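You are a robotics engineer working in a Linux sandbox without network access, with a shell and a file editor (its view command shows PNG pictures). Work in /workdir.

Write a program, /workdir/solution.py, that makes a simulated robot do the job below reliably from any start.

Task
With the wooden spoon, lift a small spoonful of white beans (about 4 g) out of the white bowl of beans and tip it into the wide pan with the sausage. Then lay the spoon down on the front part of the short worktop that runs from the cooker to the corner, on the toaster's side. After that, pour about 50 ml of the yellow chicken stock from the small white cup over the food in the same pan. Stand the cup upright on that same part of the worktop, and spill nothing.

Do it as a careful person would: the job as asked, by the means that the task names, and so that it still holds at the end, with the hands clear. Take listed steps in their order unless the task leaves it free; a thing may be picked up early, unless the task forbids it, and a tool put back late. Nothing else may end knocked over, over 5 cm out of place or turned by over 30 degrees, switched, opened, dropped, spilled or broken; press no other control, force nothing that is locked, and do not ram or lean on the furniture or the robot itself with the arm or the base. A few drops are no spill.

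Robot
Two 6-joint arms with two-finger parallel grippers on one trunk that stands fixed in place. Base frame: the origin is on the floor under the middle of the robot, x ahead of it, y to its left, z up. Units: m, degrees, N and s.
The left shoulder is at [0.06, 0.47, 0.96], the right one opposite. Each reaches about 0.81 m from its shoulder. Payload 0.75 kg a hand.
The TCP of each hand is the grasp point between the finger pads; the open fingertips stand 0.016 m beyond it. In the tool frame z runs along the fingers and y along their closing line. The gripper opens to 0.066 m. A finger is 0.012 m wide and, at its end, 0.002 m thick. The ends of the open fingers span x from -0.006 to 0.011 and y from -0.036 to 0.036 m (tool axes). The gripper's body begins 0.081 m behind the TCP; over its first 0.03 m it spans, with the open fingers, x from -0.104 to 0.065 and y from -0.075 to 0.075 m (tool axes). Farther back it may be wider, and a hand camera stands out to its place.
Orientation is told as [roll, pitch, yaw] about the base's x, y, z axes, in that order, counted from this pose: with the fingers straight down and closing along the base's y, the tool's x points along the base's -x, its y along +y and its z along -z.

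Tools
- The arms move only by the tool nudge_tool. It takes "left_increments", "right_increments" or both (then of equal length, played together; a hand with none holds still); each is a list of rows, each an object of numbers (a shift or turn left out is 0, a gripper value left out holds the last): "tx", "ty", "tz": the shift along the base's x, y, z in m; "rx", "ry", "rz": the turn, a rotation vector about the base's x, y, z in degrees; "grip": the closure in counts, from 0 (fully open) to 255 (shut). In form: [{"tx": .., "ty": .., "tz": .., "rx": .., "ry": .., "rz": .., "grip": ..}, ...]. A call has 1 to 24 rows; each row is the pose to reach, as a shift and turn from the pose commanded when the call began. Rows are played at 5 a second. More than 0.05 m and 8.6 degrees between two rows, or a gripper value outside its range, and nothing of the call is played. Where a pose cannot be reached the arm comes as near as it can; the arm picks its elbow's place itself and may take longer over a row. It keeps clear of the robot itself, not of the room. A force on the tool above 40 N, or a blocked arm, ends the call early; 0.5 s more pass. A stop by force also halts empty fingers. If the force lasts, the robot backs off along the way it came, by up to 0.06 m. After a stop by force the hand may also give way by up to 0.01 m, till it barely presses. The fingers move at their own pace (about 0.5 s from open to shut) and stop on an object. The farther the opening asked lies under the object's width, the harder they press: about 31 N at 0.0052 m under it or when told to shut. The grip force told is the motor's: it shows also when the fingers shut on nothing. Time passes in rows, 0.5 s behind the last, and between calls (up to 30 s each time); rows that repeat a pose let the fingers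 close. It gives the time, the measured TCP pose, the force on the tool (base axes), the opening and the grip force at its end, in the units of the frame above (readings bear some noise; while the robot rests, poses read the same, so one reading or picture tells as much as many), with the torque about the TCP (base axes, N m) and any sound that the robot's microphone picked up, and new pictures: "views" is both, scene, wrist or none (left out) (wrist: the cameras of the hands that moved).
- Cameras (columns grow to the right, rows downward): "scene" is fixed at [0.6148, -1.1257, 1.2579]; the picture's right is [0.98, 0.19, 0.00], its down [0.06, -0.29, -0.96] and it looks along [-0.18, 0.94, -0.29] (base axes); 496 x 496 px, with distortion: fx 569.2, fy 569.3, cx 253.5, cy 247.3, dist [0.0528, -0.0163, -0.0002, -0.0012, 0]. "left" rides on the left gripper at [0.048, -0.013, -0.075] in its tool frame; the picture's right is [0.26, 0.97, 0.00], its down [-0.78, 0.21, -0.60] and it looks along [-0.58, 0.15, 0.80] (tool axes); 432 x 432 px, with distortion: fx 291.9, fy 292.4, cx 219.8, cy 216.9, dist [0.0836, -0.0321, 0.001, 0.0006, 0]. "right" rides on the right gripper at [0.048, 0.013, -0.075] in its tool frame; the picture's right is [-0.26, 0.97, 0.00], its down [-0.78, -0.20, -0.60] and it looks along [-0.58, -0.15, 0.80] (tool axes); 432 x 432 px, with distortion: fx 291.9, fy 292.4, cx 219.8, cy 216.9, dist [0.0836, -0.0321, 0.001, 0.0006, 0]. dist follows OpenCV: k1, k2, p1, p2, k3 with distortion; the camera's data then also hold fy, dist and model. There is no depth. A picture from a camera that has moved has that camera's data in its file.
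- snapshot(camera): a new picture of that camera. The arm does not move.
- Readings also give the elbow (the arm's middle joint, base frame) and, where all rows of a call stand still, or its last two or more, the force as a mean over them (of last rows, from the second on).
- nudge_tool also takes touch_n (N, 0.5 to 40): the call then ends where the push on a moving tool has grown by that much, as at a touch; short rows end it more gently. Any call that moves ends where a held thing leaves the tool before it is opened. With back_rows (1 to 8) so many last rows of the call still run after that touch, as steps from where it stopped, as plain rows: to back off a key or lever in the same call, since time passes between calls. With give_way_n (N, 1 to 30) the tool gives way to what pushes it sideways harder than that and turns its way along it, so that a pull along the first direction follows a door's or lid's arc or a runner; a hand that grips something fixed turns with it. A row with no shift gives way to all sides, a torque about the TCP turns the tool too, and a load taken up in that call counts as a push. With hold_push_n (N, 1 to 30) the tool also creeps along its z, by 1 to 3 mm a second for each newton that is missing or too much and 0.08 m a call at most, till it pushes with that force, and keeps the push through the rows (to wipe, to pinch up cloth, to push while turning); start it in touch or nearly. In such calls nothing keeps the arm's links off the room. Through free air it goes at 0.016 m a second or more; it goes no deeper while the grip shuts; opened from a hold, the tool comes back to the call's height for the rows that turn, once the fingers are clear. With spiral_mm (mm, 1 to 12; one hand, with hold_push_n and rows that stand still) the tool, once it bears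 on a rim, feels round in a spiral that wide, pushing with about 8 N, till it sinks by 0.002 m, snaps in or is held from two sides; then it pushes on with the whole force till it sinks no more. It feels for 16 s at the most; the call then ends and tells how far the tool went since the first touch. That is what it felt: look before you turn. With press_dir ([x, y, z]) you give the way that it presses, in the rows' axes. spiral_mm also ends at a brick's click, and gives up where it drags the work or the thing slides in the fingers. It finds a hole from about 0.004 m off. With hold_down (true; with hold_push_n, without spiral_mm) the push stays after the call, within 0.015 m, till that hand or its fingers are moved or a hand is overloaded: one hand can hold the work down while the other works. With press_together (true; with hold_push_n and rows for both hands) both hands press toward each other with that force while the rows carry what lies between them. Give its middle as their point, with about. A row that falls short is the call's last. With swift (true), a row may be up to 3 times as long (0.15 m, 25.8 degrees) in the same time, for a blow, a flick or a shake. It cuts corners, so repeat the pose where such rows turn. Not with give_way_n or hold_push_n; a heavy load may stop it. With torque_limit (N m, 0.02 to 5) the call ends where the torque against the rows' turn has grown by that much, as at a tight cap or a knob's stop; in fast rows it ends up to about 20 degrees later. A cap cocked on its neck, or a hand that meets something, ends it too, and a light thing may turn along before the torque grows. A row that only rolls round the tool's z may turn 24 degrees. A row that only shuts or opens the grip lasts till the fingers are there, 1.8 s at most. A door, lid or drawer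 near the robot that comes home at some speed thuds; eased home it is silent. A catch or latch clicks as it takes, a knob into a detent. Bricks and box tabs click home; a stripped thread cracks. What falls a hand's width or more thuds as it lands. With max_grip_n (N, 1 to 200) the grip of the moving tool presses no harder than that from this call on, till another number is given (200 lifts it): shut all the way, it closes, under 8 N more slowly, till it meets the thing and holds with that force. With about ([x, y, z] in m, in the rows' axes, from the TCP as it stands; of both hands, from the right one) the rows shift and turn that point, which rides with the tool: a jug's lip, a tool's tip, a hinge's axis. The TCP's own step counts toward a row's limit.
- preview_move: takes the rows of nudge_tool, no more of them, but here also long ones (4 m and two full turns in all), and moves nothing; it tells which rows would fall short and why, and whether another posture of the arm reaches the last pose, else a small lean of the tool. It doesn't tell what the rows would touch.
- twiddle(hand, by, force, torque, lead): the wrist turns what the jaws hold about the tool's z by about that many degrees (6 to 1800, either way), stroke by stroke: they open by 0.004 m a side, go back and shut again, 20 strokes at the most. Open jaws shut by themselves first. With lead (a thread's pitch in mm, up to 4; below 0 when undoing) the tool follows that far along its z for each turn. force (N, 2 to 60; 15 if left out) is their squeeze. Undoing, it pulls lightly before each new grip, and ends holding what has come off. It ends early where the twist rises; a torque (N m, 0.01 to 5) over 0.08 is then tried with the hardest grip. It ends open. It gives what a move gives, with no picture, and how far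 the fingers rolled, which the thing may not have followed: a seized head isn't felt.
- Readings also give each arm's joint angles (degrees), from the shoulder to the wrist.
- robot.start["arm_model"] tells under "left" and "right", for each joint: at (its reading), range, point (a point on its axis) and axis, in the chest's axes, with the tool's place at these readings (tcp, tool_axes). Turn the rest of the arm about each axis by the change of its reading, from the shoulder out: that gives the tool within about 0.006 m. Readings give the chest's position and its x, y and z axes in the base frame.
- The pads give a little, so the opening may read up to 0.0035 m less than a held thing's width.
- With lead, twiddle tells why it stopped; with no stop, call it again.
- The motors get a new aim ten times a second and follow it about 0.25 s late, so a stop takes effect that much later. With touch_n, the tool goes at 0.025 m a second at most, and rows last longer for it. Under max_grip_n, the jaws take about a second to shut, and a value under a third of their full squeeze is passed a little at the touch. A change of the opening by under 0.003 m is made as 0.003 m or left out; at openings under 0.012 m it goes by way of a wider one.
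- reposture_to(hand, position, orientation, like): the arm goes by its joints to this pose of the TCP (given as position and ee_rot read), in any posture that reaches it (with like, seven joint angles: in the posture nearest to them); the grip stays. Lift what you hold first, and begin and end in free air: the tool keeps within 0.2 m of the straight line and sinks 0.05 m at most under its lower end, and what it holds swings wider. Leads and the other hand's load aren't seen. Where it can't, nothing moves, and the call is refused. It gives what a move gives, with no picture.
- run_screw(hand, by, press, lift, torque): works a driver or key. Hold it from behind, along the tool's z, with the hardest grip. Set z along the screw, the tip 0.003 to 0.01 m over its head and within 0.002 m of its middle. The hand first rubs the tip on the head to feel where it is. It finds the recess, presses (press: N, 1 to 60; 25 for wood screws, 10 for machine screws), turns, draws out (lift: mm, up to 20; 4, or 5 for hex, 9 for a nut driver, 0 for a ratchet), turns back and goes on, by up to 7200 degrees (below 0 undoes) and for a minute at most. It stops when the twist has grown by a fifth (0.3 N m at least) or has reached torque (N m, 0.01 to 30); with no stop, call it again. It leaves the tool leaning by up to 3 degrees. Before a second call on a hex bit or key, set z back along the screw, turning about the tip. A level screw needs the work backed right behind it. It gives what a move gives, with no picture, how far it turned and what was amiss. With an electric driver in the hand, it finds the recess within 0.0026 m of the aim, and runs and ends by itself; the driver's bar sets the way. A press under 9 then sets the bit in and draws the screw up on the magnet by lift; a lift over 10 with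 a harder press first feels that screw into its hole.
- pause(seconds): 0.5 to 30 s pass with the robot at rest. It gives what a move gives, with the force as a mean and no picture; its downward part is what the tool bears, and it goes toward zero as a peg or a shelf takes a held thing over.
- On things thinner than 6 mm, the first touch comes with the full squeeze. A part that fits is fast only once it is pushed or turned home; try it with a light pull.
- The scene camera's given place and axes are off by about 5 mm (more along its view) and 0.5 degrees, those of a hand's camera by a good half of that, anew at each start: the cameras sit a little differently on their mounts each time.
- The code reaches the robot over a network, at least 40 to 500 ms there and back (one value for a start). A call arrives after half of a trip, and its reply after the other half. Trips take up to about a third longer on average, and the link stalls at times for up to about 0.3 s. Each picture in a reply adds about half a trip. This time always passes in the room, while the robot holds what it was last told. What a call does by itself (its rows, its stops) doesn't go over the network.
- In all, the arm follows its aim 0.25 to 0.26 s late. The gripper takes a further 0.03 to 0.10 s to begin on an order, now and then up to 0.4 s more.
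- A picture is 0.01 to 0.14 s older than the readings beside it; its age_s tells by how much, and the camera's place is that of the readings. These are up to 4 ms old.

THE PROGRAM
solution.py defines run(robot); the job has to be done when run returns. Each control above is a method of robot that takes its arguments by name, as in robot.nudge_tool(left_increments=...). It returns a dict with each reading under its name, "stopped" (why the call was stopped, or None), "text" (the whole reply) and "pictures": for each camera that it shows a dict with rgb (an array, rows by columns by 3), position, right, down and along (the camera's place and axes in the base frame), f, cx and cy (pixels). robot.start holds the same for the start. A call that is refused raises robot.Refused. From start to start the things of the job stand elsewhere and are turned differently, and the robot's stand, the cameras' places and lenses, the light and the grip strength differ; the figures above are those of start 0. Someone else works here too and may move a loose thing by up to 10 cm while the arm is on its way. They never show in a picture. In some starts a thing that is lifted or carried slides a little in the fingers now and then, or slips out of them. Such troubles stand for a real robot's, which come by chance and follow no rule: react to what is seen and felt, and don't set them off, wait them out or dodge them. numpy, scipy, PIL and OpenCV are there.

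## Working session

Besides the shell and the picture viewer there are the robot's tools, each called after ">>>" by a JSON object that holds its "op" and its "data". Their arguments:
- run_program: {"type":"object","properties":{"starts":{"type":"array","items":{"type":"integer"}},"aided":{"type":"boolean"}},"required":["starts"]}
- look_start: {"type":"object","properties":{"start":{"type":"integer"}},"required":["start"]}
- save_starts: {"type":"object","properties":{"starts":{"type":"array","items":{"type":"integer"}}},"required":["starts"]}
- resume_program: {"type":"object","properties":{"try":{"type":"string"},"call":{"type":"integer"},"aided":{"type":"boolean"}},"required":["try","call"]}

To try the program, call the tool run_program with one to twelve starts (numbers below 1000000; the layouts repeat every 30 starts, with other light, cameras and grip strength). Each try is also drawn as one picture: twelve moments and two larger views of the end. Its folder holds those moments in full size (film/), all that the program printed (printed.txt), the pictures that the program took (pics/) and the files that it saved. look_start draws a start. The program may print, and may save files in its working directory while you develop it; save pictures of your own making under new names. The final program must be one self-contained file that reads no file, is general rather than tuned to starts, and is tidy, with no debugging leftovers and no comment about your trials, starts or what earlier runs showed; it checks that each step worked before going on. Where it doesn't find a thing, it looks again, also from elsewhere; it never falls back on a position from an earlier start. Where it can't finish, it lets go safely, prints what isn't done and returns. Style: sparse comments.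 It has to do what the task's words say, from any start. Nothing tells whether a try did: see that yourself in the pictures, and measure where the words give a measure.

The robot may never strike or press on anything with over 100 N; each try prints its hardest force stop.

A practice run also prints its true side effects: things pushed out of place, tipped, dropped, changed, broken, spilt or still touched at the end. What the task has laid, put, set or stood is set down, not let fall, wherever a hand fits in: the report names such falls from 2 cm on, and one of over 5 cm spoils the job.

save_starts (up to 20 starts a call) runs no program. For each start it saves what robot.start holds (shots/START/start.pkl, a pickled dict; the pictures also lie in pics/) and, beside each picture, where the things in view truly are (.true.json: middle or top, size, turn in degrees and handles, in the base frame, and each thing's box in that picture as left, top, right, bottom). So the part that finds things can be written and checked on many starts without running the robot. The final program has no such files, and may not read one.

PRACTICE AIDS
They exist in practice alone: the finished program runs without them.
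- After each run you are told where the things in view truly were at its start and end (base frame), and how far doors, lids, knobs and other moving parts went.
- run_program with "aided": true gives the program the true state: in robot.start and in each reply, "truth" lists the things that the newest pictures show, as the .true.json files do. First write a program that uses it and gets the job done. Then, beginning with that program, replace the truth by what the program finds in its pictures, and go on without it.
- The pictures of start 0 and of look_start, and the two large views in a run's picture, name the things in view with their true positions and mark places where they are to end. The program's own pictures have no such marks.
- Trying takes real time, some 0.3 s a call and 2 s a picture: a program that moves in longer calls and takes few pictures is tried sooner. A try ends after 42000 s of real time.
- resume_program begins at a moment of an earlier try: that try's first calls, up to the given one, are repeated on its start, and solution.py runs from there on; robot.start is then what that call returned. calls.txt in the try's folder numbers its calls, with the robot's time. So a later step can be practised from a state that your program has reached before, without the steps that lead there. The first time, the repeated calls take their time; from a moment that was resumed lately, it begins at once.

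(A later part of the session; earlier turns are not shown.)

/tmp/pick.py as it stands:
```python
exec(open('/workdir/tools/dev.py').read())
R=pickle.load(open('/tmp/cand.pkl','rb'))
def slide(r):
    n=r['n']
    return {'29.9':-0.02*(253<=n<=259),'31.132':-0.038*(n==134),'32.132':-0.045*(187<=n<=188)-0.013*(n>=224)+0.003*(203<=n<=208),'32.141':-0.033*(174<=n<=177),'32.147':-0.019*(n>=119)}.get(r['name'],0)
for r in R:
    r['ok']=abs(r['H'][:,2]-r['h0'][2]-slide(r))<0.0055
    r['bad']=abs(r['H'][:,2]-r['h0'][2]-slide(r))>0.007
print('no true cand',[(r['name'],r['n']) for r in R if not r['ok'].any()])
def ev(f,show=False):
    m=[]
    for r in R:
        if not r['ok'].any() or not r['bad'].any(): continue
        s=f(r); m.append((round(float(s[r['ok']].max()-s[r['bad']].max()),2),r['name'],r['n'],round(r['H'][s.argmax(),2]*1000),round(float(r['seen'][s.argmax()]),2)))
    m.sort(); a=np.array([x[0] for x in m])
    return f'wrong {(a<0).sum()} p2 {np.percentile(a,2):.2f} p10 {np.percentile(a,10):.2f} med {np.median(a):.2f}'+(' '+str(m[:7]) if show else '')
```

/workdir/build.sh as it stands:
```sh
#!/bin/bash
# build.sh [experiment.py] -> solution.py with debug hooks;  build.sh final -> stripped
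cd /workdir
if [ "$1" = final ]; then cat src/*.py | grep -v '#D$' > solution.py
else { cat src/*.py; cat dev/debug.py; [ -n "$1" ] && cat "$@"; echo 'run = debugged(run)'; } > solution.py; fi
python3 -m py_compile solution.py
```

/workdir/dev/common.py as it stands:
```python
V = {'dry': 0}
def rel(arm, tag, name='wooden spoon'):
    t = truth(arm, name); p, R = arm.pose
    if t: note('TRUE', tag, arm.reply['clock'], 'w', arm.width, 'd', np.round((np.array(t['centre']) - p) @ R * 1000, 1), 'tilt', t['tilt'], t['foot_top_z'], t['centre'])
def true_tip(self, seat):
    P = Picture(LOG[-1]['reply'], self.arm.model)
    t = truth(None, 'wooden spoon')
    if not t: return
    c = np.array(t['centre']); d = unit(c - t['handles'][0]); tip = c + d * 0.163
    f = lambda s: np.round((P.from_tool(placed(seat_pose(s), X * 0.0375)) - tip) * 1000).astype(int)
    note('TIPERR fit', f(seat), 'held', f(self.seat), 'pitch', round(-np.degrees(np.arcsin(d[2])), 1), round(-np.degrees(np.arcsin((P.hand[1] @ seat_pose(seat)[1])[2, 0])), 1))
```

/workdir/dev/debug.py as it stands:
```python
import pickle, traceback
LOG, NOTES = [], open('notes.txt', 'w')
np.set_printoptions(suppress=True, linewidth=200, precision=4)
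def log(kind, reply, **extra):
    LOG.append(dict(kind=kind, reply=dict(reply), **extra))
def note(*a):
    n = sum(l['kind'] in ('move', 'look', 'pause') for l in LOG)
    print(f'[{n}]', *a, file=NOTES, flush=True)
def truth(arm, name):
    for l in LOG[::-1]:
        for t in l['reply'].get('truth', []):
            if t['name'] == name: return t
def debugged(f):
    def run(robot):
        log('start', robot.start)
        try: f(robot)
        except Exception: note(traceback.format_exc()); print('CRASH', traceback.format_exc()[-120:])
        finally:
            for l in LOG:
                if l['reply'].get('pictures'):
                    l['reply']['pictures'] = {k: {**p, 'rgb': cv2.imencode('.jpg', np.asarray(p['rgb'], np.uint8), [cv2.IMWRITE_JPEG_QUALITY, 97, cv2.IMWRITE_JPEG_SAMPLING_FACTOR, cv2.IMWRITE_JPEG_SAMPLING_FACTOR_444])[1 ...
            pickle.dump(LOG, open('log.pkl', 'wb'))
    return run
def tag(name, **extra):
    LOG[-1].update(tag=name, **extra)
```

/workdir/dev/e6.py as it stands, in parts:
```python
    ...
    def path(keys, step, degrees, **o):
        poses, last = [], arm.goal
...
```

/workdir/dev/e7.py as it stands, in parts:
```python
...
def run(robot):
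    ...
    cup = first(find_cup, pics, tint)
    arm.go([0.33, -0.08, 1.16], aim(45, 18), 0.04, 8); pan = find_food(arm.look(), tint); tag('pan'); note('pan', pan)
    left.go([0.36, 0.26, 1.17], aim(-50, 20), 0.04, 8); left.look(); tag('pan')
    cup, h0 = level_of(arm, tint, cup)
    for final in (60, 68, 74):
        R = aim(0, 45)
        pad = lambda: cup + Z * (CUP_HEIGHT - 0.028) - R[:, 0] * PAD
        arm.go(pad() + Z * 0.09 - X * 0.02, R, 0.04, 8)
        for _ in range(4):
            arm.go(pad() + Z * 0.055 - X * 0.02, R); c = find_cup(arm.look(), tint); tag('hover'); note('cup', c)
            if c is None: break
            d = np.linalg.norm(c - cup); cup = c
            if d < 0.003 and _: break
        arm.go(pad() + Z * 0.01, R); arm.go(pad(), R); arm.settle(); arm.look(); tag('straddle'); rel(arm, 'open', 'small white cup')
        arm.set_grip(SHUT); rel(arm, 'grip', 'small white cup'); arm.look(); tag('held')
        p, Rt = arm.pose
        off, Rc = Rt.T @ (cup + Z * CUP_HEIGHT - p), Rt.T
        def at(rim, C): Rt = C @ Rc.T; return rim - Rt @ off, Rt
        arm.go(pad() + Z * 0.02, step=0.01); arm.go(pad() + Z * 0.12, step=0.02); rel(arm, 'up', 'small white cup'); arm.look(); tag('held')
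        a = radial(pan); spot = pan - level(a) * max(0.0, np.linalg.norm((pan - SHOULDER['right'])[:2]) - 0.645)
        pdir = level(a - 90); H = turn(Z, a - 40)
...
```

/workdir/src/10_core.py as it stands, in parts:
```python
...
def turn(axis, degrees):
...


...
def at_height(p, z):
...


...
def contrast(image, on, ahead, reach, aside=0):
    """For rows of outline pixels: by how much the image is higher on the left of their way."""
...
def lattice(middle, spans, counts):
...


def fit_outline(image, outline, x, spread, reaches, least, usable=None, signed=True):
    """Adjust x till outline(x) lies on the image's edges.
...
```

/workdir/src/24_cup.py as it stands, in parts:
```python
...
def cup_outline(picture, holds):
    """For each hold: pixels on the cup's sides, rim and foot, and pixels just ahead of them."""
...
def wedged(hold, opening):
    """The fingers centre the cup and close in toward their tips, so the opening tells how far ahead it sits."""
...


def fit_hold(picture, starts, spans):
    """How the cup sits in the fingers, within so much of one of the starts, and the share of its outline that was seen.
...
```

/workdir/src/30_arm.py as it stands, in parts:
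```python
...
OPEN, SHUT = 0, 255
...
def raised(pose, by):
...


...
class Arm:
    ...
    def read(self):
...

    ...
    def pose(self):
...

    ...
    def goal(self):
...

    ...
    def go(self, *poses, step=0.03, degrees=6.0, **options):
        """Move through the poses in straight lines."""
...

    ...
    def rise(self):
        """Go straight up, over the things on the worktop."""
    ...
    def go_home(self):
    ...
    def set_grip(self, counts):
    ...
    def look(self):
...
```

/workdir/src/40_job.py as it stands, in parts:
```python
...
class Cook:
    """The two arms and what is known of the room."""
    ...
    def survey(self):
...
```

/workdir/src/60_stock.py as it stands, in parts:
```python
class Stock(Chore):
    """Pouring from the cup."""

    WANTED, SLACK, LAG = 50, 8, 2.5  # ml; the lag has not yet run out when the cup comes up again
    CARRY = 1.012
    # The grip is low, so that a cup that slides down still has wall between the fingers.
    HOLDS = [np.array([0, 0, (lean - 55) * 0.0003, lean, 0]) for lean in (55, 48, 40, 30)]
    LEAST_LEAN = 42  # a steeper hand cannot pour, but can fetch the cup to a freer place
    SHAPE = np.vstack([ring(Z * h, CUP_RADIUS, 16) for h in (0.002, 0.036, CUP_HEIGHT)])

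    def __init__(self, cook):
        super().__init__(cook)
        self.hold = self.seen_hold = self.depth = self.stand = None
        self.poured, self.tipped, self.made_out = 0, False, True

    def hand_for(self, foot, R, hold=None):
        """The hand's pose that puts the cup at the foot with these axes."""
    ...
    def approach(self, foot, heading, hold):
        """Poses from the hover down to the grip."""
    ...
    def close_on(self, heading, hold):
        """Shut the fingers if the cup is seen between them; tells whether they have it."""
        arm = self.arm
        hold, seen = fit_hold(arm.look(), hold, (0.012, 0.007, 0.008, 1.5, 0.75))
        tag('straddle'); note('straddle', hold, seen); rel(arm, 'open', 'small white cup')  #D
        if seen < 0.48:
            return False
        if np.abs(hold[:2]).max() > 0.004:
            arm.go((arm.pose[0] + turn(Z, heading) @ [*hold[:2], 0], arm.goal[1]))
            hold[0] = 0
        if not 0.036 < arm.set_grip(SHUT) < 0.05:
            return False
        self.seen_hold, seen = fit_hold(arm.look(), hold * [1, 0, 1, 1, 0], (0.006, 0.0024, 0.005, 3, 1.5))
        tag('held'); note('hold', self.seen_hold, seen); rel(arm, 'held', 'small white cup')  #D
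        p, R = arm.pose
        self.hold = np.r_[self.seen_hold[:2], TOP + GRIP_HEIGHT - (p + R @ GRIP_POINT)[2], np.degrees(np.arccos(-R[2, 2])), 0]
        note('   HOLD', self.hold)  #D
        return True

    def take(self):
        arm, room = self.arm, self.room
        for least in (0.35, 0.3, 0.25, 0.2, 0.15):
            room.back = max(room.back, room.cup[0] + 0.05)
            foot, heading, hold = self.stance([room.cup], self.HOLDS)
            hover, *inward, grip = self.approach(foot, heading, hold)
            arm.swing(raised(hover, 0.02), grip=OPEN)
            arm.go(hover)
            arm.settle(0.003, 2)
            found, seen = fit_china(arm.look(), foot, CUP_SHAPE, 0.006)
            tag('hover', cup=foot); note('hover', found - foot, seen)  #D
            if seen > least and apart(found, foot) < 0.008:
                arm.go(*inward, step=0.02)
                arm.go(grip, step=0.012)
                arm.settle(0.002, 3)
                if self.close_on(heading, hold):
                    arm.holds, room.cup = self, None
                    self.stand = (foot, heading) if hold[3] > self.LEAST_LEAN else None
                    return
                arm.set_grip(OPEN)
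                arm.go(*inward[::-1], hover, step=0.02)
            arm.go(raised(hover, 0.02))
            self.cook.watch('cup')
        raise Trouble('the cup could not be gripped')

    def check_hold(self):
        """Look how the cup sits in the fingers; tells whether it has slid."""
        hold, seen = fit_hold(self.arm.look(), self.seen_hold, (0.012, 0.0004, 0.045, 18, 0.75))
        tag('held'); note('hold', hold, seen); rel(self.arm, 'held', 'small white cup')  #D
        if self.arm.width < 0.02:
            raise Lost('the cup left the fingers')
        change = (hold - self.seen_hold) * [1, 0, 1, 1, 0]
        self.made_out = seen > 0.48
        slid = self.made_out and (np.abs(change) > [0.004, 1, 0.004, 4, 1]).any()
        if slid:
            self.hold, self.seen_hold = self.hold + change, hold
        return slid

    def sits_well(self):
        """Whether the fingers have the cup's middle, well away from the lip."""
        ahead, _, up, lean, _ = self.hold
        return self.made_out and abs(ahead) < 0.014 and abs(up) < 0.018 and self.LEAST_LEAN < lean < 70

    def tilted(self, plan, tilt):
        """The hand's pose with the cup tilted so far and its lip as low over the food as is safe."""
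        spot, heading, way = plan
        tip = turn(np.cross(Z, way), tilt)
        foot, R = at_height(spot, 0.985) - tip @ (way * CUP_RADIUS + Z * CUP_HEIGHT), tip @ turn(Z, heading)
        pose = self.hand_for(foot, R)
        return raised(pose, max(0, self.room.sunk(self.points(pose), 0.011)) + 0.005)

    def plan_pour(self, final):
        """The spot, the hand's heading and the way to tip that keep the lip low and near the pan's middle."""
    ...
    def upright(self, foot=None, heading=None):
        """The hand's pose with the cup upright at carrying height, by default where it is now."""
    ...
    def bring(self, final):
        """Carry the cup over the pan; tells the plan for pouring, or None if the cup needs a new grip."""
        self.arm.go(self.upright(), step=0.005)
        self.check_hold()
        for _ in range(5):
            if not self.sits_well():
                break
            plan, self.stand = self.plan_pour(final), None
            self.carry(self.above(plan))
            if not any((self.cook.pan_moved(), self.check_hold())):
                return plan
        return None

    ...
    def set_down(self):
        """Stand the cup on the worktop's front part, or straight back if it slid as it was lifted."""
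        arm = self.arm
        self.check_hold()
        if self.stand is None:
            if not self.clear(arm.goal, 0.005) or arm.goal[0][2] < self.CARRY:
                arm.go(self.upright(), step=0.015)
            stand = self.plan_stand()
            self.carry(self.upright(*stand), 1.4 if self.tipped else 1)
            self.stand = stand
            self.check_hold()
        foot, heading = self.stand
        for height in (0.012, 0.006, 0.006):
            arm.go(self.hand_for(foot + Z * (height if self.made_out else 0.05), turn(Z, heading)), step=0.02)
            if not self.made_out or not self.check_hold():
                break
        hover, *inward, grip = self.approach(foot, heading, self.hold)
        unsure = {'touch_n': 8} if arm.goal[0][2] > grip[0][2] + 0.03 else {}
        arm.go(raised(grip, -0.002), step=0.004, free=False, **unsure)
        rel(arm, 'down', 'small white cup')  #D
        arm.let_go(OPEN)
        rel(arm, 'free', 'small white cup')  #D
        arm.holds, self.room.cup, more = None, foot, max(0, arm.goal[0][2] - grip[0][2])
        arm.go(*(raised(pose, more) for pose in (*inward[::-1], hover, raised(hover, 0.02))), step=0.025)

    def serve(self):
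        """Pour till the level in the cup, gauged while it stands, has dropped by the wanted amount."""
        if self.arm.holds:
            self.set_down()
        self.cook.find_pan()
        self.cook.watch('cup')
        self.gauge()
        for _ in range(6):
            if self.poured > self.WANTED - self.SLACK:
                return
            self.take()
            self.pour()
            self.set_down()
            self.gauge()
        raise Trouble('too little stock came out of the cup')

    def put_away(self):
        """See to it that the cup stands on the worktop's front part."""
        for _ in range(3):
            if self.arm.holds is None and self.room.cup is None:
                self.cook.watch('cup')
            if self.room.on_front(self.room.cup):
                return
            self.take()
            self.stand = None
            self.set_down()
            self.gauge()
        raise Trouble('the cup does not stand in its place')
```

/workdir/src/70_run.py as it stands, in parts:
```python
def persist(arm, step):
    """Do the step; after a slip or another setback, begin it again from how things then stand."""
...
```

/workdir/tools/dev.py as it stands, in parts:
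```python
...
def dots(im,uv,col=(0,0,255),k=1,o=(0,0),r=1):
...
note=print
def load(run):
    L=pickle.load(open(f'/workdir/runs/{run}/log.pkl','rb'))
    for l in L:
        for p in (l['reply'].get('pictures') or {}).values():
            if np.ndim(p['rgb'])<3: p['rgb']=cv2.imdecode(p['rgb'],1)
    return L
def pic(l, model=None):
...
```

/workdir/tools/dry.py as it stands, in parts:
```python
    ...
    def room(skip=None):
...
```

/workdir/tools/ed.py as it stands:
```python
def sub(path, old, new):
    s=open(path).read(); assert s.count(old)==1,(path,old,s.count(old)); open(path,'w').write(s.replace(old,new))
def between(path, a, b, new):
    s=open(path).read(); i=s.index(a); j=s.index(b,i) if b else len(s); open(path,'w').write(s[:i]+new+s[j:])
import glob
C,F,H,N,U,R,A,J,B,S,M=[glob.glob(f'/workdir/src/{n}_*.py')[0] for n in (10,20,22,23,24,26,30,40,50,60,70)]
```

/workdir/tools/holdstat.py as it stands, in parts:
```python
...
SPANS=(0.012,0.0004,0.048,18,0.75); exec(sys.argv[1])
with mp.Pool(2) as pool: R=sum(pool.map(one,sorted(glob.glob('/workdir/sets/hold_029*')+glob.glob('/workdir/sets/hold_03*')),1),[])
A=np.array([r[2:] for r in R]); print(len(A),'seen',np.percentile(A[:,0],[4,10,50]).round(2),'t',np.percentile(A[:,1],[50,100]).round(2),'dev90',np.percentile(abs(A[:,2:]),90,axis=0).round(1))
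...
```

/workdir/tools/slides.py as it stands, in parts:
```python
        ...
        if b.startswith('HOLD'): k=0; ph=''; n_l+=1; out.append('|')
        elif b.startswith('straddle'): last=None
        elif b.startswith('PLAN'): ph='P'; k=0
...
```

View /workdir/view/a.png

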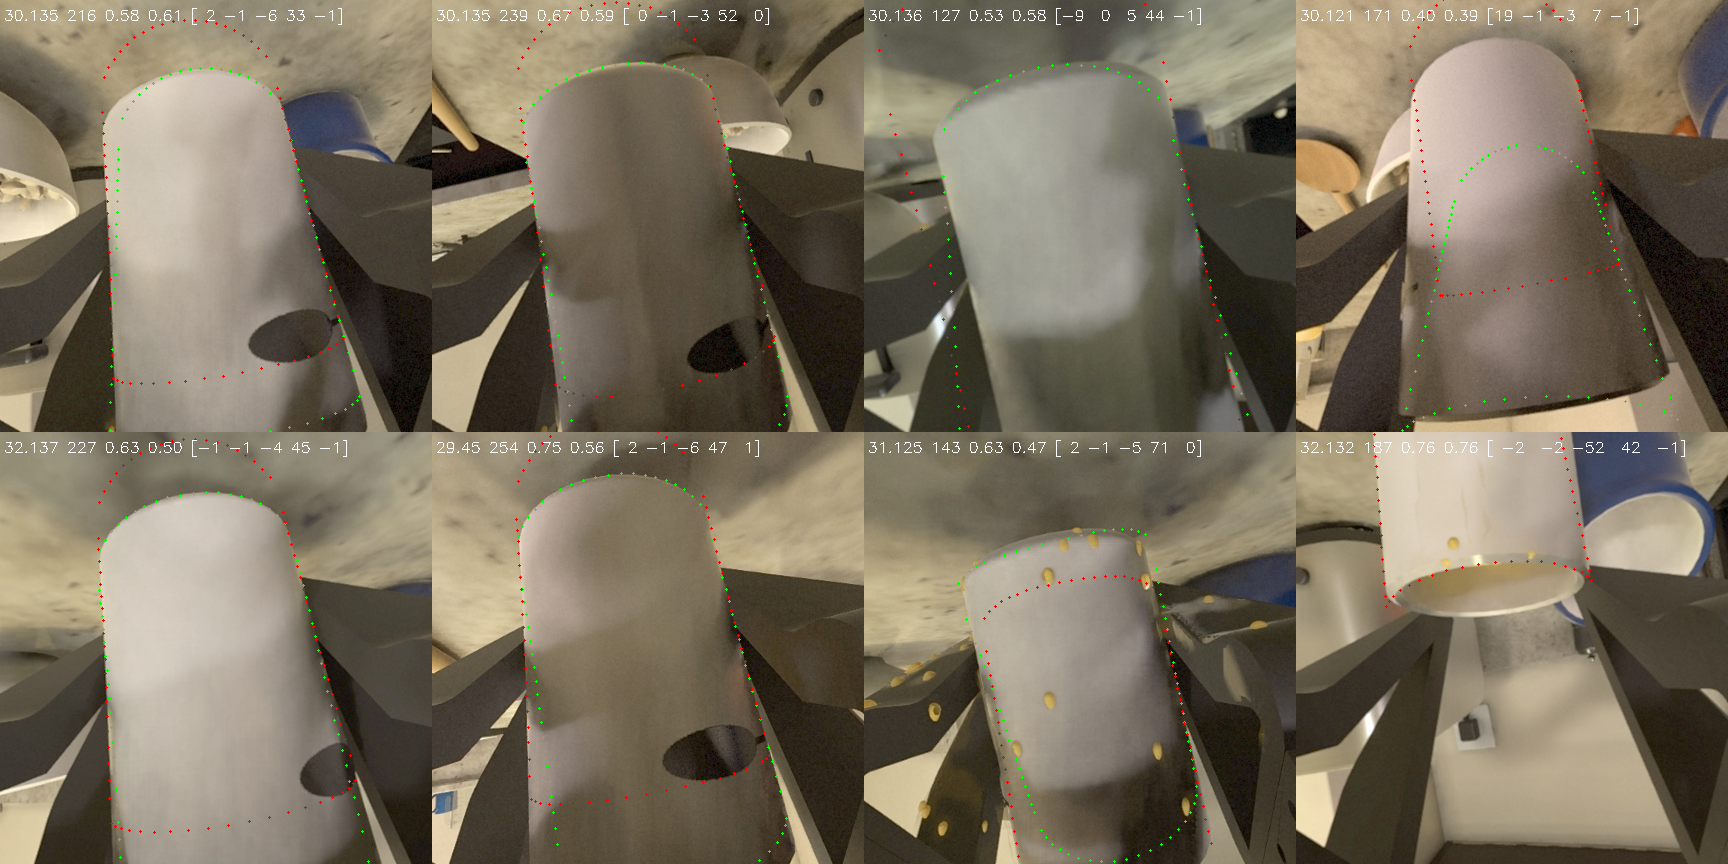

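```bash
cd /workdir && cat > /tmp/e.py <<'EOF'
exec(open('tools/ed.py').read())
between(U, "def wedged(", None, '''def fit_hold(picture, guess, spans, heights=None):
    """How the cup sits in the fingers, and the share of its outline that was seen.

    It is sought within the spans of the guess, or of the guess shifted to each of the heights. Only sharp edges
    round a smooth face count, as the hand throws soft shadows and the food is full of edges.
    """
    image = np.log(cv2.GaussianBlur(picture.rgb[..., 1:].mean(2), (0, 0), 1.0) + 15)
    sides, steps = np.arange(80) // 20 % 2 == 0, np.array([0.001, 0.0004, 0.0002, 1.5, 0.75])

    def in_view(pixels):
        return ((pixels > 6) & (pixels < len(image) - 7)).all(-1)

    def scores(holds, part):
        outline = cup_outline(picture, holds)[:, :, part]
        near, far = (cv2.blur(contrast(image, *outline, reach), (5, 1)) for reach in (2, 6))
        rough = sum(np.clip(np.abs(contrast(image, *outline, 2, aside)) - 0.06, 0, 0.1) for aside in (14, 22))
        sharp = np.clip(np.abs(near) - 0.5 * np.abs(far - near), 0, 0.1)
        fit_hold.parts = sharp, rough, in_view(outline[0]), near, far  #D
        return (sharp - rough - 0.03 * in_view(outline[0])).sum(1) - np.abs(holds - guess) @ [10, 30, 8, 0.01, 0]

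    def search(hold, span, part):
        holds = lattice(hold, span, 2 * np.round(span / steps).astype(int) + 1)
        return holds[scores(holds, part).argmax()]

    def refine(hold):
        hold, good = fit_outline(image, lambda v: cup_outline(picture, v[None])[:, 0], hold,
                                 np.array([0.001, 0.0005, 0.001, 1.5, 1]), (3,), 0.012, signed=False)
        fit_hold.good.append(good)  #D
        return hold, good.sum() / max(45, in_view(cup_outline(picture, hold[None])[0]).sum())

    fit_hold.good = []  #D
    fits = [refine(guess)]
    for height in heights or guess[2:3]:
        hold = search(np.r_[guess[:2], height, guess[3:]], np.multiply(spans, [1, 1, 0, 1, 1]), sides)
        fits.append(refine(search(hold, np.array([0.001, 0, spans[2], 1.5, 0]), ~sides)))
    fit_hold.fits = fits  #D
    holds, seen = map(np.array, zip(*fits))
    return fits[(scores(holds, slice(None)) + 3 * seen).argmax()]
''')
EOF
python3 /tmp/e.py; cat > tools/holdcand.py <<'EOF'
exec(open('/workdir/tools/dev.py').read())
import multiprocessing as mp
cv2.setNumThreads(1); note=lambda *a:None
def one(f):
    out=[]
    for l in pickle.load(open(f,'rb')):
        if l['tag'] not in('straddle','held'): continue
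        name=os.path.basename(f)[6:-4].replace('_start','.')
        if name=='31.132' and l['n']>134: continue
        p=l['reply']['pictures']['right']; p['rgb']=cv2.imdecode(p['rgb'],1); P=pic(l); t=time.time()
        if l['tag']=='straddle':
            lean=np.degrees(np.arccos(-P.hand[1][2,2])); h0=np.array([0,0,(lean-55)*0.0003,lean,0]); first=True
            hs,gs=fit_hold(P,h0,(0.012,0.007,0.008,1.5,0.75)); continue
        if P.width<0.03: continue
        if first:
            h0,g=fit_hold(P,np.r_[0,-0.001,h0[2:]],(0.01,0.0012,0.007,3,1.5)); first=False
            print(name,l['n'],round(lean),(hs*[1000,1000,1000,1,1]).round(1),round(gs,2),(h0*[1000,1000,1000,1,1]).round(1),round(g,2),P.width,flush=True); continue
        fit_hold(P,h0,(0.012,0.0004,0.012,18,0.75),(-0.003,-0.024,-0.045))
        H=np.array([h for h,_ in fit_hold.fits])
        out.append(dict(name=name,n=l['n'],h0=h0,H=H,seen=np.array([g for _,g in fit_hold.fits]),good=np.array(fit_hold.good),parts=fit_hold.parts,t=time.time()-t,outline=cup_outline(P,H),rgb=p['rgb'],w=P.width))
    return out
with mp.Pool(2) as pool: R=sum(pool.map(one,sorted(glob.glob('/workdir/sets/hold_029*')+glob.glob('/workdir/sets/hold_03*')),1),[])
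pickle.dump(R,open('/tmp/cand.pkl','wb')); print(len(R),np.median([r['t'] for r in R]))
EOF
time OMP_NUM_THREADS=1 python3 tools/holdcand.py | sort; sed -i 's/-0.045\*(187/-0.052*(187/; s/+0.003\*(203<=n<=208)//' /tmp/pick.py; cat > /tmp/p3.py <<'EOF'
exec(open('/tmp/pick.py').read())
for miss in (0,0.03,0.06):
    for kr in (0.5,1,2):
      for kg in (0,3,6):
        def f(r):
            sharp,rough,vis,near,far=r['parts']
            return (sharp-kr*rough-miss*vis).sum(1)+kg*r['seen']-abs(r['H']-r['h0'])@[10,30,8,0.01,0]
        print(miss,kr,kg,ev(f,kr==1 and miss==0.03 and kg==3))
EOF
python3 /tmp/p3.py
```

```text
29.0 516 55 [ 0.5 -1.2  0.4 55.2 -0.2] 0.75 [-0.2 -0.6  1.2 56.4 -0.7] 0.78 0.0427
29.10 179 55 [-0.2 -1.9  0.4 56.4  0.4] 0.98 [-0.4 -1.5  1.  54.9 -0. ] 0.89 0.0425
29.36 303 55 [ 0.4  0.2 -1.6 56.3  0.1] 0.93 [-1.  -1.2 -0.5 55.3 -0.3] 1.0 0.0425
29.45 247 40 [-1.2 -1.4 -3.3 41.3  0. ] 0.75 [-1.5 -1.4 -3.6 40.2 -0.2] 0.8 0.0435
29.45 270 48 [-0.4  1.1 -0.5 48.4 -0.3] 0.83 [-0.9 -1.5 -0.7 49.  -0.3] 0.88 0.0432
29.46 216 55 [-0.8 -0.5 -0.7 57.  -0.3] 0.86 [-1.6 -1.4 -0.  55.6 -0.2] 0.93 0.0426
29.49 126 55 [ 0.3  0.5 -1.  57.1 -0.4] 0.77 [-1.1 -0.2 -0.3 55.6 -0.3] 0.9 0.0426
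29.67 125 55 [-0.9  1.4  0.5 57.2 -1. ] 0.87 [-2.2 -0.9  0.7 55.7 -0.9] 0.84 0.0423
29.84 268 55 [-1.8 -0.8  0.4 54.5  1.1] 0.73 [-0.9 -0.7  0.2 55.1 -0.3] 0.98 0.0426
29.85 312 55 [-0.2  0.3  0.6 55.7 -0.1] 0.82 [ 0.  -1.1 -0.5 55.2 -0.4] 0.74 0.0426
29.9 251 55 [ 1.5  0.5 -0.4 55.1 -0.3] 0.85 [ 0.1 -0.8  0.3 55.7 -0.2] 0.85 0.0429
29.9 272 55 [-0.7 -0.8 -0.8 56.6 -0.1] 0.82 [-2.  -0.8 -0.5 55.5 -0.8] 0.86 0.0426
30.120 242 55 [-1.5  0.5  1.  56.6 -0.2] 0.95 [-1.7 -1.3  2.  58.5 -0.2] 0.69 0.042
30.121 169 30 [ 0.6  0.5 -7.8 32.1 -0.3] 0.79 [ 1.1 -0.9 -7.9 32.9 -1.4] 0.75 0.0466
30.121 192 55 [ 1.7 -2.1 -0.6 56.1 -0. ] 0.86 [ 0.5 -0.1 -0.6 55.7  0.2] 0.94 0.0432
30.122 109 55 [ 0.3  0.9  2.4 56.8 -0.4] 0.64 [-0.6 -1.8  1.8 55.4 -1.5] 0.78 0.0425
30.135 213 40 [ 2.1 -0.2 -4.5 39.1 -1.1] 0.63 [-0.9 -1.3 -2.  39.9 -0.2] 0.85 0.0435
30.135 237 48 [-0.7 -0.1 -2.7 48.5 -0. ] 0.87 [-1.2 -1.4 -2.6 48.5 -0.3] 0.89 0.0433
30.136 109 55 [ 4.3 -1.3  2.8 54.4  0.1] 0.77 [-2.6  0.1  1.9 55.5 -0.2] 0.86 0.042
30.145 199 55 [ 1.6  1.4  2.8 59.9 -0.7] 0.64 [ 0.2 -0.2  2.8 56.5 -0. ] 0.78 0.0428
30.148 301 55 [-0.5  0.7 -0.1 56.1 -0.3] 0.91 [-1.2 -1.  -0.5 54.6  0.2] 0.78 0.0424
31.123 187 55 [-1.1  1.4 -0.6 56.4  0.1] 0.84 [-2.2 -1.   0.1 55.9 -0.1] 0.92 0.0422
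31.124 151 54 [ 1.   1.4  1.  55.6 -0. ] 0.85 [ 0.1 -1.4  0.6 54.7  0.5] 0.85 0.0426
31.125 123 55 [-1.1  0.6  2.3 56.  -0.1] 0.87 [-1.4 -2.2  0.9 54.3 -0.2] 0.78 0.0427
31.126 191 55 [ 0.9 -1.4 -1.4 55.6 -0.1] 0.84 [ 0.5 -1.  -1.3 56.1 -0.6] 0.94 0.0427
31.127 178 55 [-0.2  0.7  1.9 55.3 -0.6] 0.83 [-1.2 -0.7  0.9 55.6 -0.4] 0.95 0.0422
31.128 135 56 [-2.2  0.7  0.7 54.2  1.1] 0.58 [-1.5 -1.   0.2 55.8 -0.1] 0.95 0.0425
31.129 116 55 [-0.4 -0.3  0.4 55.4  0.1] 0.73 [-1.4 -1.4  3.5 55.1 -0.2] 0.84 0.0423
31.130 236 55 [ 2.9 -1.8  1.7 55.4  0.1] 0.92 [ 2.7 -1.7  2.2 55.2  0.3] 0.85 0.0432
31.131 276 55 [ 1.3 -2.8 -0.8 55.7  0.3] 0.93 [ 1.  -1.8 -0.7 54.3 -0.4] 0.92 0.0429
31.132 132 55 [-0.9  2.3 -1.8 55.8 -0.9] 0.89 [-1.5 -0.8 -0.9 55.5 -0.1] 0.91 0.0422
31.133 105 55 [-1.3  2.   0.2 55.6 -0.4] 0.93 [-1.9 -0.4  0.8 55.6 -0.3] 0.97 0.0423
31.143 160 55 [-0.2 -0.9 -1.1 57.  -0.4] 0.92 [-1.  -1.3 -0.8 56.1 -0.2] 0.81 0.0426
32.124 276 55 [ 0.3  2.9  2.5 55.2 -0.2] 0.82 [-0.3 -1.3  2.4 55.7 -0.4] 0.92 0.0426
32.132 185 55 [-0.8  2.4  0.6 55.3 -0.5] 0.92 [-0.5 -0.6  0.6 55.7 -0.6] 0.9 0.0426
32.132 203 55 [-6.7  6.4 -9.  54.1  0. ] 0.53 [10.8 -1.7  2.3 59.1 -1.6] 0.55 0.0449
32.132 222 55 [-0.5  0.8 -0.5 55.5 -0.4] 0.83 [-0.4 -0.9 -0.7 55.  -0.5] 0.94 0.0426
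32.134 122 55 [-0.1  2.   0.6 57.1 -0.5] 0.83 [-0.8 -0.8  0.5 55.4 -0.3] 0.89 0.0426
32.137 220 40 [-1.5 -0.7 -2.9 42.  -0.9] 0.9 [-2.3 -1.  -2.5 40.1 -0.5] 0.72 0.0432
32.137 243 55 [ 0.6 -0.8  2.5 56.8 -0.6] 0.82 [-0.4 -0.6  2.5 57.  -1. ] 0.77 0.0428
32.138 299 55 [ 0.1  1.5  1.1 55.6 -0.3] 0.95 [-0.4 -1.4  1.7 55.6 -0.1] 0.93 0.0425
32.139 207 55 [ 2.4 -2.  -2.3 55.8 -0.1] 0.66 [-0.7 -1.  -0.8 55.3 -0.2] 0.84 0.0426
32.140 194 55 [-0.1  0.2  4.3 55.4 -0.5] 0.78 [-1.  -1.4  5.2 53.8  0.4] 0.74 0.0428
32.141 126 55 [-0.   0.3 -1.5 55.   0.3] 0.85 [-0.7 -1.8 -1.1 54.9 -0.1] 0.78 0.0424
32.141 147 30 [ 1.1  1.4 -8.4 31.8 -0.1] 0.72 [-0.5 -1.2 -7.4 30.7 -0. ] 0.78 0.0447
32.141 172 55 [ 0.7 -1.2 -0.6 54.9 -0.1] 0.9 [-0.4 -1.  -1.9 54.8 -0.3] 0.84 0.0424
32.141 192 55 [ 2.7 -0.6 -1.7 57.1 -0.1] 0.87 [ 2.6 -1.1 -1.2 55.8 -0.3] 0.87 0.043
32.142 227 55 [-0.5  0.9  0.2 56.6  0.3] 0.95 [-1.1 -1.2  1.8 54.7 -0.4] 0.9 0.0426
32.144 190 55 [ 0.9  2.3  1.2 54.7  0.8] 0.58 [ 1.9 -1.4  0.6 56.1 -1.6] 0.92 0.0432
32.146 115 55 [ 0.3 -0.1  0.7 54.9  0.1] 0.84 [-1.5 -1.   1.6 54.9  0.5] 0.84 0.0423
32.147 117 55 [ 1.  -0.2 -0.6 55.5 -0.3] 0.87 [-0.4 -0.7  1.6 56.2 -0.3] 0.83 0.0425
334 0.6442852020263672
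no true cand [('32.132', 187)]
0 0.5 0 wrong 2 p2 0.52 p10 1.04 med 2.06
0 0.5 3 wrong 2 p2 0.79 p10 1.59 med 2.75
0 0.5 6 wrong 2 p2 1.00 p10 2.03 med 3.59
0 1 0 wrong 2 p2 0.45 p10 1.01 med 2.09
0 1 3 wrong 2 p2 0.77 p10 1.61 med 2.83
0 1 6 wrong 2 p2 1.08 p10 2.10 med 3.60
0 2 0 wrong 7 p2 -0.03 p10 0.72 med 2.09
0 2 3 wrong 3 p2 0.57 p10 1.23 med 2.81
0 2 6 wrong 3 p2 0.99 p10 1.81 med 3.62
0.03 0.5 0 wrong 2 p2 0.66 p10 1.14 med 2.13
0.03 0.5 3 wrong 2 p2 0.96 p10 1.67 med 2.83
0.03 0.5 6 wrong 1 p2 1.05 p10 2.07 med 3.60
0.03 1 0 wrong 2 p2 0.69 p10 1.07 med 2.11
0.03 1 3 wrong 2 p2 0.93 p10 1.63 med 2.84 [(-4.22, '29.45', 276, -20, 0.6), (-0.02, '32.137', 258, -19, 0.71), (0.15, '30.121', 208, 1, 0.56), (0.45, '32.142', 246, 1, 0.7), (0.55, '30.136', 126, 2, 0.82), (0.56, '31.143', 175, -2, 0.84), (0.91, '31.129', 131, 4, 0.82)]
0.03 1 6 wrong 1 p2 1.00 p10 2.12 med 3.57
0.03 2 0 wrong 9 p2 -0.09 p10 0.72 med 2.07
0.03 2 3 wrong 2 p2 0.46 p10 1.38 med 2.83
0.03 2 6 wrong 2 p2 0.86 p10 1.86 med 3.60
0.06 0.5 0 wrong 2 p2 0.67 p10 1.21 med 2.13
0.06 0.5 3 wrong 1 p2 1.00 p10 1.65 med 2.82
0.06 0.5 6 wrong 2 p2 0.97 p10 2.09 med 3.57
0.06 1 0 wrong 2 p2 0.59 p10 1.09 med 2.11
0.06 1 3 wrong 1 p2 1.04 p10 1.65 med 2.87
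0.06 1 6 wrong 2 p2 1.03 p10 2.07 med 3.62
0.06 2 0 wrong 11 p2 -0.31 p10 0.66 med 2.01
0.06 2 3 wrong 3 p2 0.31 p10 1.28 med 2.76
0.06 2 6 wrong 2 p2 0.77 p10 1.73 med 3.54
real	2m2.280s
user	3m40.867s
sys	0m19.074s
```

```bash
cd /workdir && cat > /tmp/p4.py <<'EOF'
exec(open('/tmp/pick.py').read())
ims=[]
def show(rgb,H,seen,outline,parts,t):
    im=(255*(np.ascontiguousarray(rgb[...,::-1])/255)**0.6).astype(np.uint8)
    for k,(h,g,c) in enumerate(zip(H,seen,((0,255,0),(0,0,255),(255,0,0),(0,255,255)))):
        dots(im,outline[0,k],c); print(t,k,(h*[1000,1000,1000,1,1]).round(1),round(g,2),parts[0][k].reshape(4,20).sum(1),parts[1][k].reshape(4,20).sum(1),parts[2][k].reshape(4,20).sum(1))
    ims.append(im)
for name,n in [('29.45',276),('32.137',258),('32.132',187)]:
    r=next(r for r in R if (r['name'],r['n'])==(name,n)); show(r['rgb'],r['H'],r['seen'],r['outline'],r['parts'],n)
l={l['n']:l for l in pickle.load(open('/workdir/sets/hold_032_start132.pkl','rb'))}[200]; p=l['reply']['pictures']['right']; p['rgb']=cv2.imdecode(p['rgb'],1); P=pic(l)
fit_hold(P,np.array([0,0,0,55.,0]),(0.012,0.007,0.008,1.5,0.75)); H,seen=map(np.array,zip(*fit_hold.fits)); show(p['rgb'],H,seen,cup_outline(P,H),fit_hold.parts,200)
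cv2.imwrite('/workdir/view/a.png',np.hstack(ims))
EOF
python3 /tmp/p4.py
```

```text
no true cand [('32.132', 187)]
276 0 [-1.  -1.4 -0.5 48.3 -0.2] 0.31 [0.006 0.039 0.002 0.689] [0.797 0.    0.611 0.365] [18  1 20 20]
276 1 [ -9.8  -1.9 -14.9  37.8  -1.3] 0.58 [1.298 1.005 1.7   0.057] [0.845 0.374 0.911 0.075] [20 20 20  2]
276 2 [  0.2  -0.7 -19.6  47.3  -0.1] 0.6 [1.63  0.966 1.694 0.082] [0.611 0.302 0.815 0.039] [20 20 20  3]
276 3 [  2.5  -1.  -57.5  53.8  -0.4] 0.42 [0.641 0.499 0.902 0.   ] [0.555 0.266 0.84  0.   ] [12 20  9  0]
258 0 [-0.8 -0.7  2.5 56.9 -0.4] 0.61 [0.657 0.113 0.302 0.493] [0.11  0.    0.772 0.   ] [17  0 20 20]
258 1 [-3.7 -0.4  2.9 59.  -0.1] 0.75 [1.313 0.164 1.693 0.784] [0.222 0.    0.724 0.   ] [16  0 20 20]
258 2 [ -3.6  -0.5 -18.8  59.1   0. ] 0.71 [1.373 0.833 1.908 0.362] [0.328 0.218 0.366 0.077] [20 20 20  2]
258 3 [ -1.7  -0.8 -45.4  54.8  -1.6] 0.38 [0.619 0.665 1.05  0.   ] [0.77  0.172 0.501 0.   ] [16 20 14  0]
187 0 [-0.2 -0.5 -0.6 54.5  0.5] 0.33 [0.412 0.    0.528 0.097] [1.103 0.2   0.663 0.   ] [20  4 20 20]
187 1 [10.1 -0.7  8.9 43.6  0.4] 0.4 [0.891 0.029 0.761 0.747] [0.599 0.    0.839 0.191] [18  0 20 20]
187 2 [ -4.1  -0.1 -34.4  43.2  -1.7] 0.59 [1.759 1.127 0.79  0.   ] [0.365 0.507 0.708 0.   ] [19 20 17  0]
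187 3 [ -4.1  -0.1 -34.4  43.2  -1.7] 0.59 [1.759 1.127 0.79  0.   ] [0.365 0.507 0.708 0.   ] [19 20 17  0]
200 0 [-0.6  0.3  0.6 55.8 -0.3] 0.4 [0.093 0.004 0.064 0.758] [1.421 0.025 0.927 1.493] [20  3 20 20]
200 1 [-6.7  6.4 -8.9 54.1  0. ] 0.54 [1.916 0.237 0.856 0.039] [0.006 0.081 0.464 0.008] [20  7 20  5]
```

View /workdir/view/a.png

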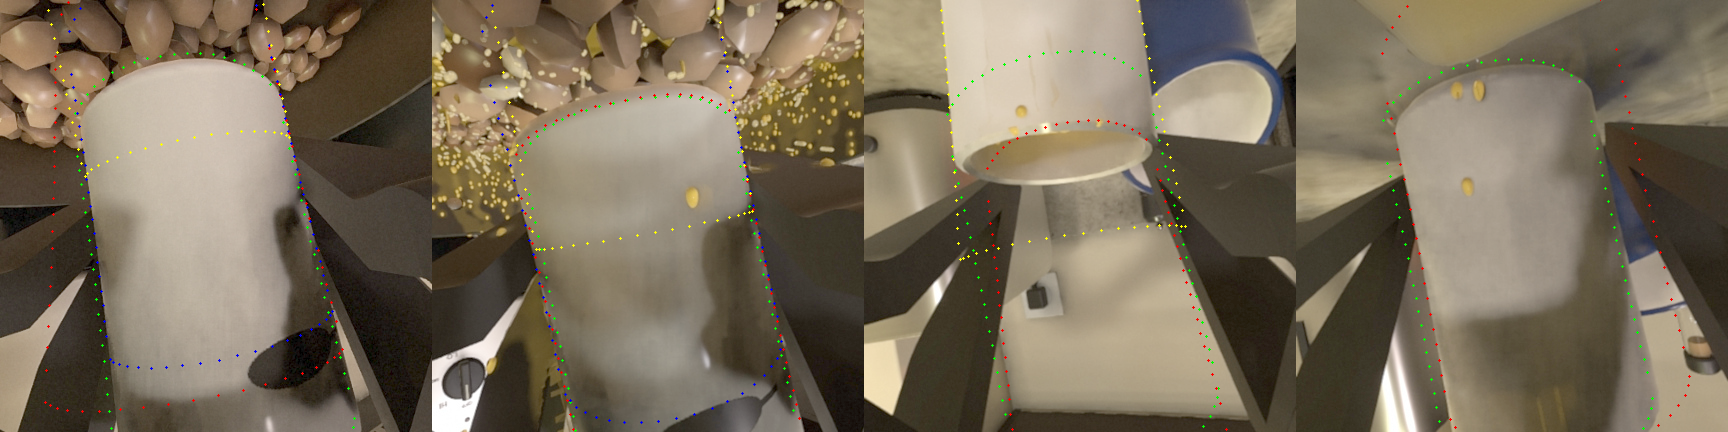

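```bash
cd /workdir && cat > /tmp/e.py <<'EOF'
exec(open('tools/ed.py').read())
sub(U, '''    def search(hold, span, part):
        holds = lattice(hold, span, 2 * np.round(span / steps).astype(int) + 1)
''', '''    def search(hold, height, span, part):
        holds = lattice(np.r_[hold[:2], height, hold[3:]], span, 2 * np.ceil(span / steps).astype(int) + 1)
''')
between(U, "    fits = [refine(guess)]\n", None, '''    heights, across = heights or guess[2:3], np.multiply(spans, [1, 1, 0, 1, 1])
    lines = [search(guess, guess[2], 0.4 * across, sides)] + [search(guess, h, across, sides) for h in heights[::3]]
    along = np.array([0.001, 0, spans[2], 1.5, 0])
    fits = [refine(guess)] + [refine(search(line, h, along, ~sides)) for line, h in product(lines, heights)]
    fit_hold.fits = fits  #D
    holds, seen = map(np.array, zip(*fits))
    return fits[(scores(holds, slice(None)) + 5 * seen).argmax()]
''')
sub(U,"- 0.03 * in_view","- 0.04 * in_view")
EOF
python3 /tmp/e.py; sed -i 's/(0.012,0.0004,0.012,18,0.75),(-0.003,-0.024,-0.045)/(0.012,0.0004,0.007,18,0.75),(0.002,-0.012,-0.026,-0.04,-0.054)/' tools/holdcand.py; time OMP_NUM_THREADS=1 python3 tools/holdcand.py | sort | awk '{if (($0 ~ /\] 0\.[0-6]/) || NF<4) print}'; sed -i 's/miss in (0,0.03,0.06)/miss in (0.04,0.06)/; s/kr in (0.5,1,2)/kr in (0.5,1)/; s/kg in (0,3,6)/kg in (3,5)/; s/miss==0.03 and kg==3/miss==0.04 and kg==5/' /tmp/p3.py;  python3 /tmp/p3.py
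```

```text
30.120 242 55 [-1.5  0.5  1.  56.7 -0.3] 0.97 [-1.7 -1.3  2.  58.5 -0.2] 0.69 0.042
30.135 213 40 [ 2.1 -0.2 -4.5 39.1 -1.1] 0.63 [-0.9 -1.3 -2.  39.9 -0.2] 0.85 0.0435
32.132 203 55 [-0.2  2.7  2.1 53.5  0.3] 0.67 [ 9.7 -1.5  2.8 55.8 -1.3] 0.72 0.0449
32.144 190 55 [ 1.   2.3  1.1 54.8  0.8] 0.63 [ 2.  -1.4  0.6 55.9 -1.3] 0.95 0.0432
334 1.0382200479507446
no true cand []
0.04 0.5 3 wrong 0 p2 0.67 p10 1.50 med 2.54
0.04 0.5 5 wrong 0 p2 0.71 p10 1.79 med 3.00
0.04 1 3 wrong 0 p2 0.78 p10 1.56 med 2.63
0.04 1 5 wrong 0 p2 0.83 p10 1.77 med 3.07 [(0.12, '32.137', 258, 3, 0.75), (0.19, '30.136', 127, 2, 0.82), (0.35, '31.129', 133, 4, 0.72), (0.42, '30.136', 126, 2, 0.82), (0.6, '30.122', 124, 1, 0.63), (0.74, '31.129', 129, 3, 0.86), (0.79, '30.148', 323, -1, 0.72)]
0.06 0.5 3 wrong 1 p2 0.58 p10 1.53 med 2.59
0.06 0.5 5 wrong 0 p2 0.67 p10 1.81 med 3.04
0.06 1 3 wrong 0 p2 0.69 p10 1.50 med 2.71
0.06 1 5 wrong 0 p2 0.71 p10 1.82 med 3.16
real	3m11.805s
user	6m0.350s
sys	0m16.423s
```

```bash
cd /workdir && cat > /tmp/p5.py <<'EOF'
exec(open('/tmp/pick.py').read())
A=[]
for r in R:
    sharp,rough,vis,near,far=r['parts']; i=((sharp-rough-0.04*vis).sum(1)+5*r['seen']-abs(r['H']-r['h0'])@[10,30,8,0.01,0]).argmax()
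    d=(r['H'][i]-r['h0'])*[1000,1000,1000,1,1]; A.append([r['seen'][i],*d])
    if r['seen'][i]<0.58 or abs(d[0])>8 or abs(d[3])>5: print(r['name'],r['n'],round(r['seen'][i],2),d.round(0),r['w'],end='; ')
print(); print(np.percentile(np.array(A)[:,0],[0,2,10,50]))
EOF
python3 /tmp/p5.py; cat > /tmp/e.py <<'EOF'
exec(open('tools/ed.py').read())
between(S,"        hold, seen = fit_hold(arm.look(), hold, (0.012, 0.007","        tag('held'); note('hold', self.seen_hold",'''        found, seen = fit_hold(arm.look(), hold, (0.012, 0.007, 0.008, 1.5, 0.75))
        tag('straddle'); note('straddle', found, seen); rel(arm, 'open', 'small white cup')  #D
        if seen < 0.48:
            return False
        if np.abs(found[:2]).max() > 0.004:
            arm.go((arm.pose[0] + turn(Z, heading) @ [*found[:2], 0], arm.goal[1]))
        if not 0.036 < arm.set_grip(SHUT) < 0.05:
            return False
        self.seen_hold, seen = fit_hold(arm.look(), hold, (0.01, 0.0024, 0.007, 3, 1.5))
''')
sub(S,"self.seen_hold, (0.012, 0.0004, 0.045, 18, 0.75))","self.seen_hold, (0.012, 0.0004, 0.007, 18, 0.75), self.HEIGHTS)")
sub(S,"    LEAST_LEAN = 42","    HEIGHTS = 0.002, -0.012, -0.026, -0.04, -0.054\n    LEAST_LEAN = 42")
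between(S,"    def sits_well(self):","    def tilted(",'''    def sits_firmly(self):
        """Whether the fingers have the cup's middle, well away from the lip."""
        return self.made_out and abs(self.hold[0]) < 0.014 and abs(self.hold[2]) < 0.018

    def lift(self):
        """Raise the cup slowly and a little at a time, for as long as it is seen to sit firmly."""
        for stages in range(5, 0, -1):
            top = self.upright()
            self.arm.go(raised(top, (self.arm.goal[0][2] - top[0][2]) * (1 - 1 / stages)), step=0.003)
            self.check_hold()
            if not self.sits_firmly():
                return
        self.stand = None

''')
sub(S,'''                    arm.holds, room.cup = self, None
                    self.stand = (foot, heading) if hold[3] > self.LEAST_LEAN else None
                    return
''','''                    arm.holds, room.cup, self.stand = self, None, (foot, heading)
                    return self.lift()
''')
sub(S,'''    def take(self):
''','''    def take(self):
        """Grip the standing cup from the side and lift it."""
''')
sub(S,'''        self.arm.go(self.upright(), step=0.005)
        self.check_hold()
        for _ in range(5):
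            if not self.sits_well():
                break
            plan, self.stand = self.plan_pour(final), None
''','''        for _ in range(5):
            if not (self.sits_firmly() and self.LEAST_LEAN < self.hold[3] < 70):
                break
            plan = self.plan_pour(final)
''')
between(S,"        foot, heading = self.stand\n","        rel(arm, 'down'",'''        (foot, heading), ceiling = self.stand, arm.goal[0][2] - 0.004
        for height in (0.012, 0.006, 0.006):
            p, R = self.hand_for(foot + Z * (height if self.made_out else 0.06), turn(Z, heading))
            arm.go((at_height(p, min(p[2], ceiling)), R), step=0.015)
            if not self.made_out or not self.check_hold():
                break
        hover, *inward, grip = self.approach(foot, heading, self.hold)
        by_touch = {'touch_n': 8} if arm.goal[0][2] > grip[0][2] + 0.016 else {}
        arm.go(raised(grip, -0.002), step=0.004, free=False, **by_touch)
''')
sub(S,'''            self.take()
            self.stand = None
''','''            self.take()
''')
sub(S,'''        for _ in range(3):
            if self.arm.holds is None and self.room.cup is None:
''','''        for _ in range(4):
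            if self.arm.holds:
                self.set_down()
            if self.room.cup is None:
''')
EOF
python3 /tmp/e.py; ls dev; cat > dev/cuponly.py <<'EOF'
V['dry'] = 1
def run(robot):
    cook = Cook(robot); cook.survey(); broth = Stock(cook)
    persist(cook.arm, broth.serve)
    cook.arm.rise(); cook.arm.go_home()
EOF
./build.sh dev/common.py && OMP_NUM_THREADS=1 python3 tools/dry.py 'range(30)' '[0]' SETBACK
```

```text
no true cand []
30.122 124 0.63 [-5. -0. -1.  5. -0.] 0.0409; 30.122 127 0.78 [-7.  1. -0.  6.  1.] 0.0409; 32.132 187 0.56 [ -3.   1. -53. -12.  -1.] 0.0432; 32.132 188 0.73 [ -2.   0. -53. -12.  -1.] 0.0432; 32.141 154 0.86 [ 1. -0. -3.  6. -1.] 0.0443; 32.141 177 0.86 [-10.  -0. -32.  -3.  -0.] 0.0414; 32.142 244 0.72 [-9. -0. -2.  6. -1.] 0.0402; 32.142 246 0.77 [-9.  0. -0.  5.  1.] 0.0402; 32.147 134 0.75 [ -5.   0. -23.  -6.   0.] 0.0419; 
[0.556 0.688 0.769 0.887]
base0.py
common.py
debug.py
e1.py
e10.py
e11.py
e2.py
e3.py
e4.py
e5.py
e6.py
e7.py
e8.py
e9.py
kin.py
r1.py
r2.py
variant.json
30 runs 0 bad; rows 1054.0 calls 172.0
```

```bash
cd /workdir && ./build.sh dev/common.py dev/cuponly.py
```

```text
(no output)
```

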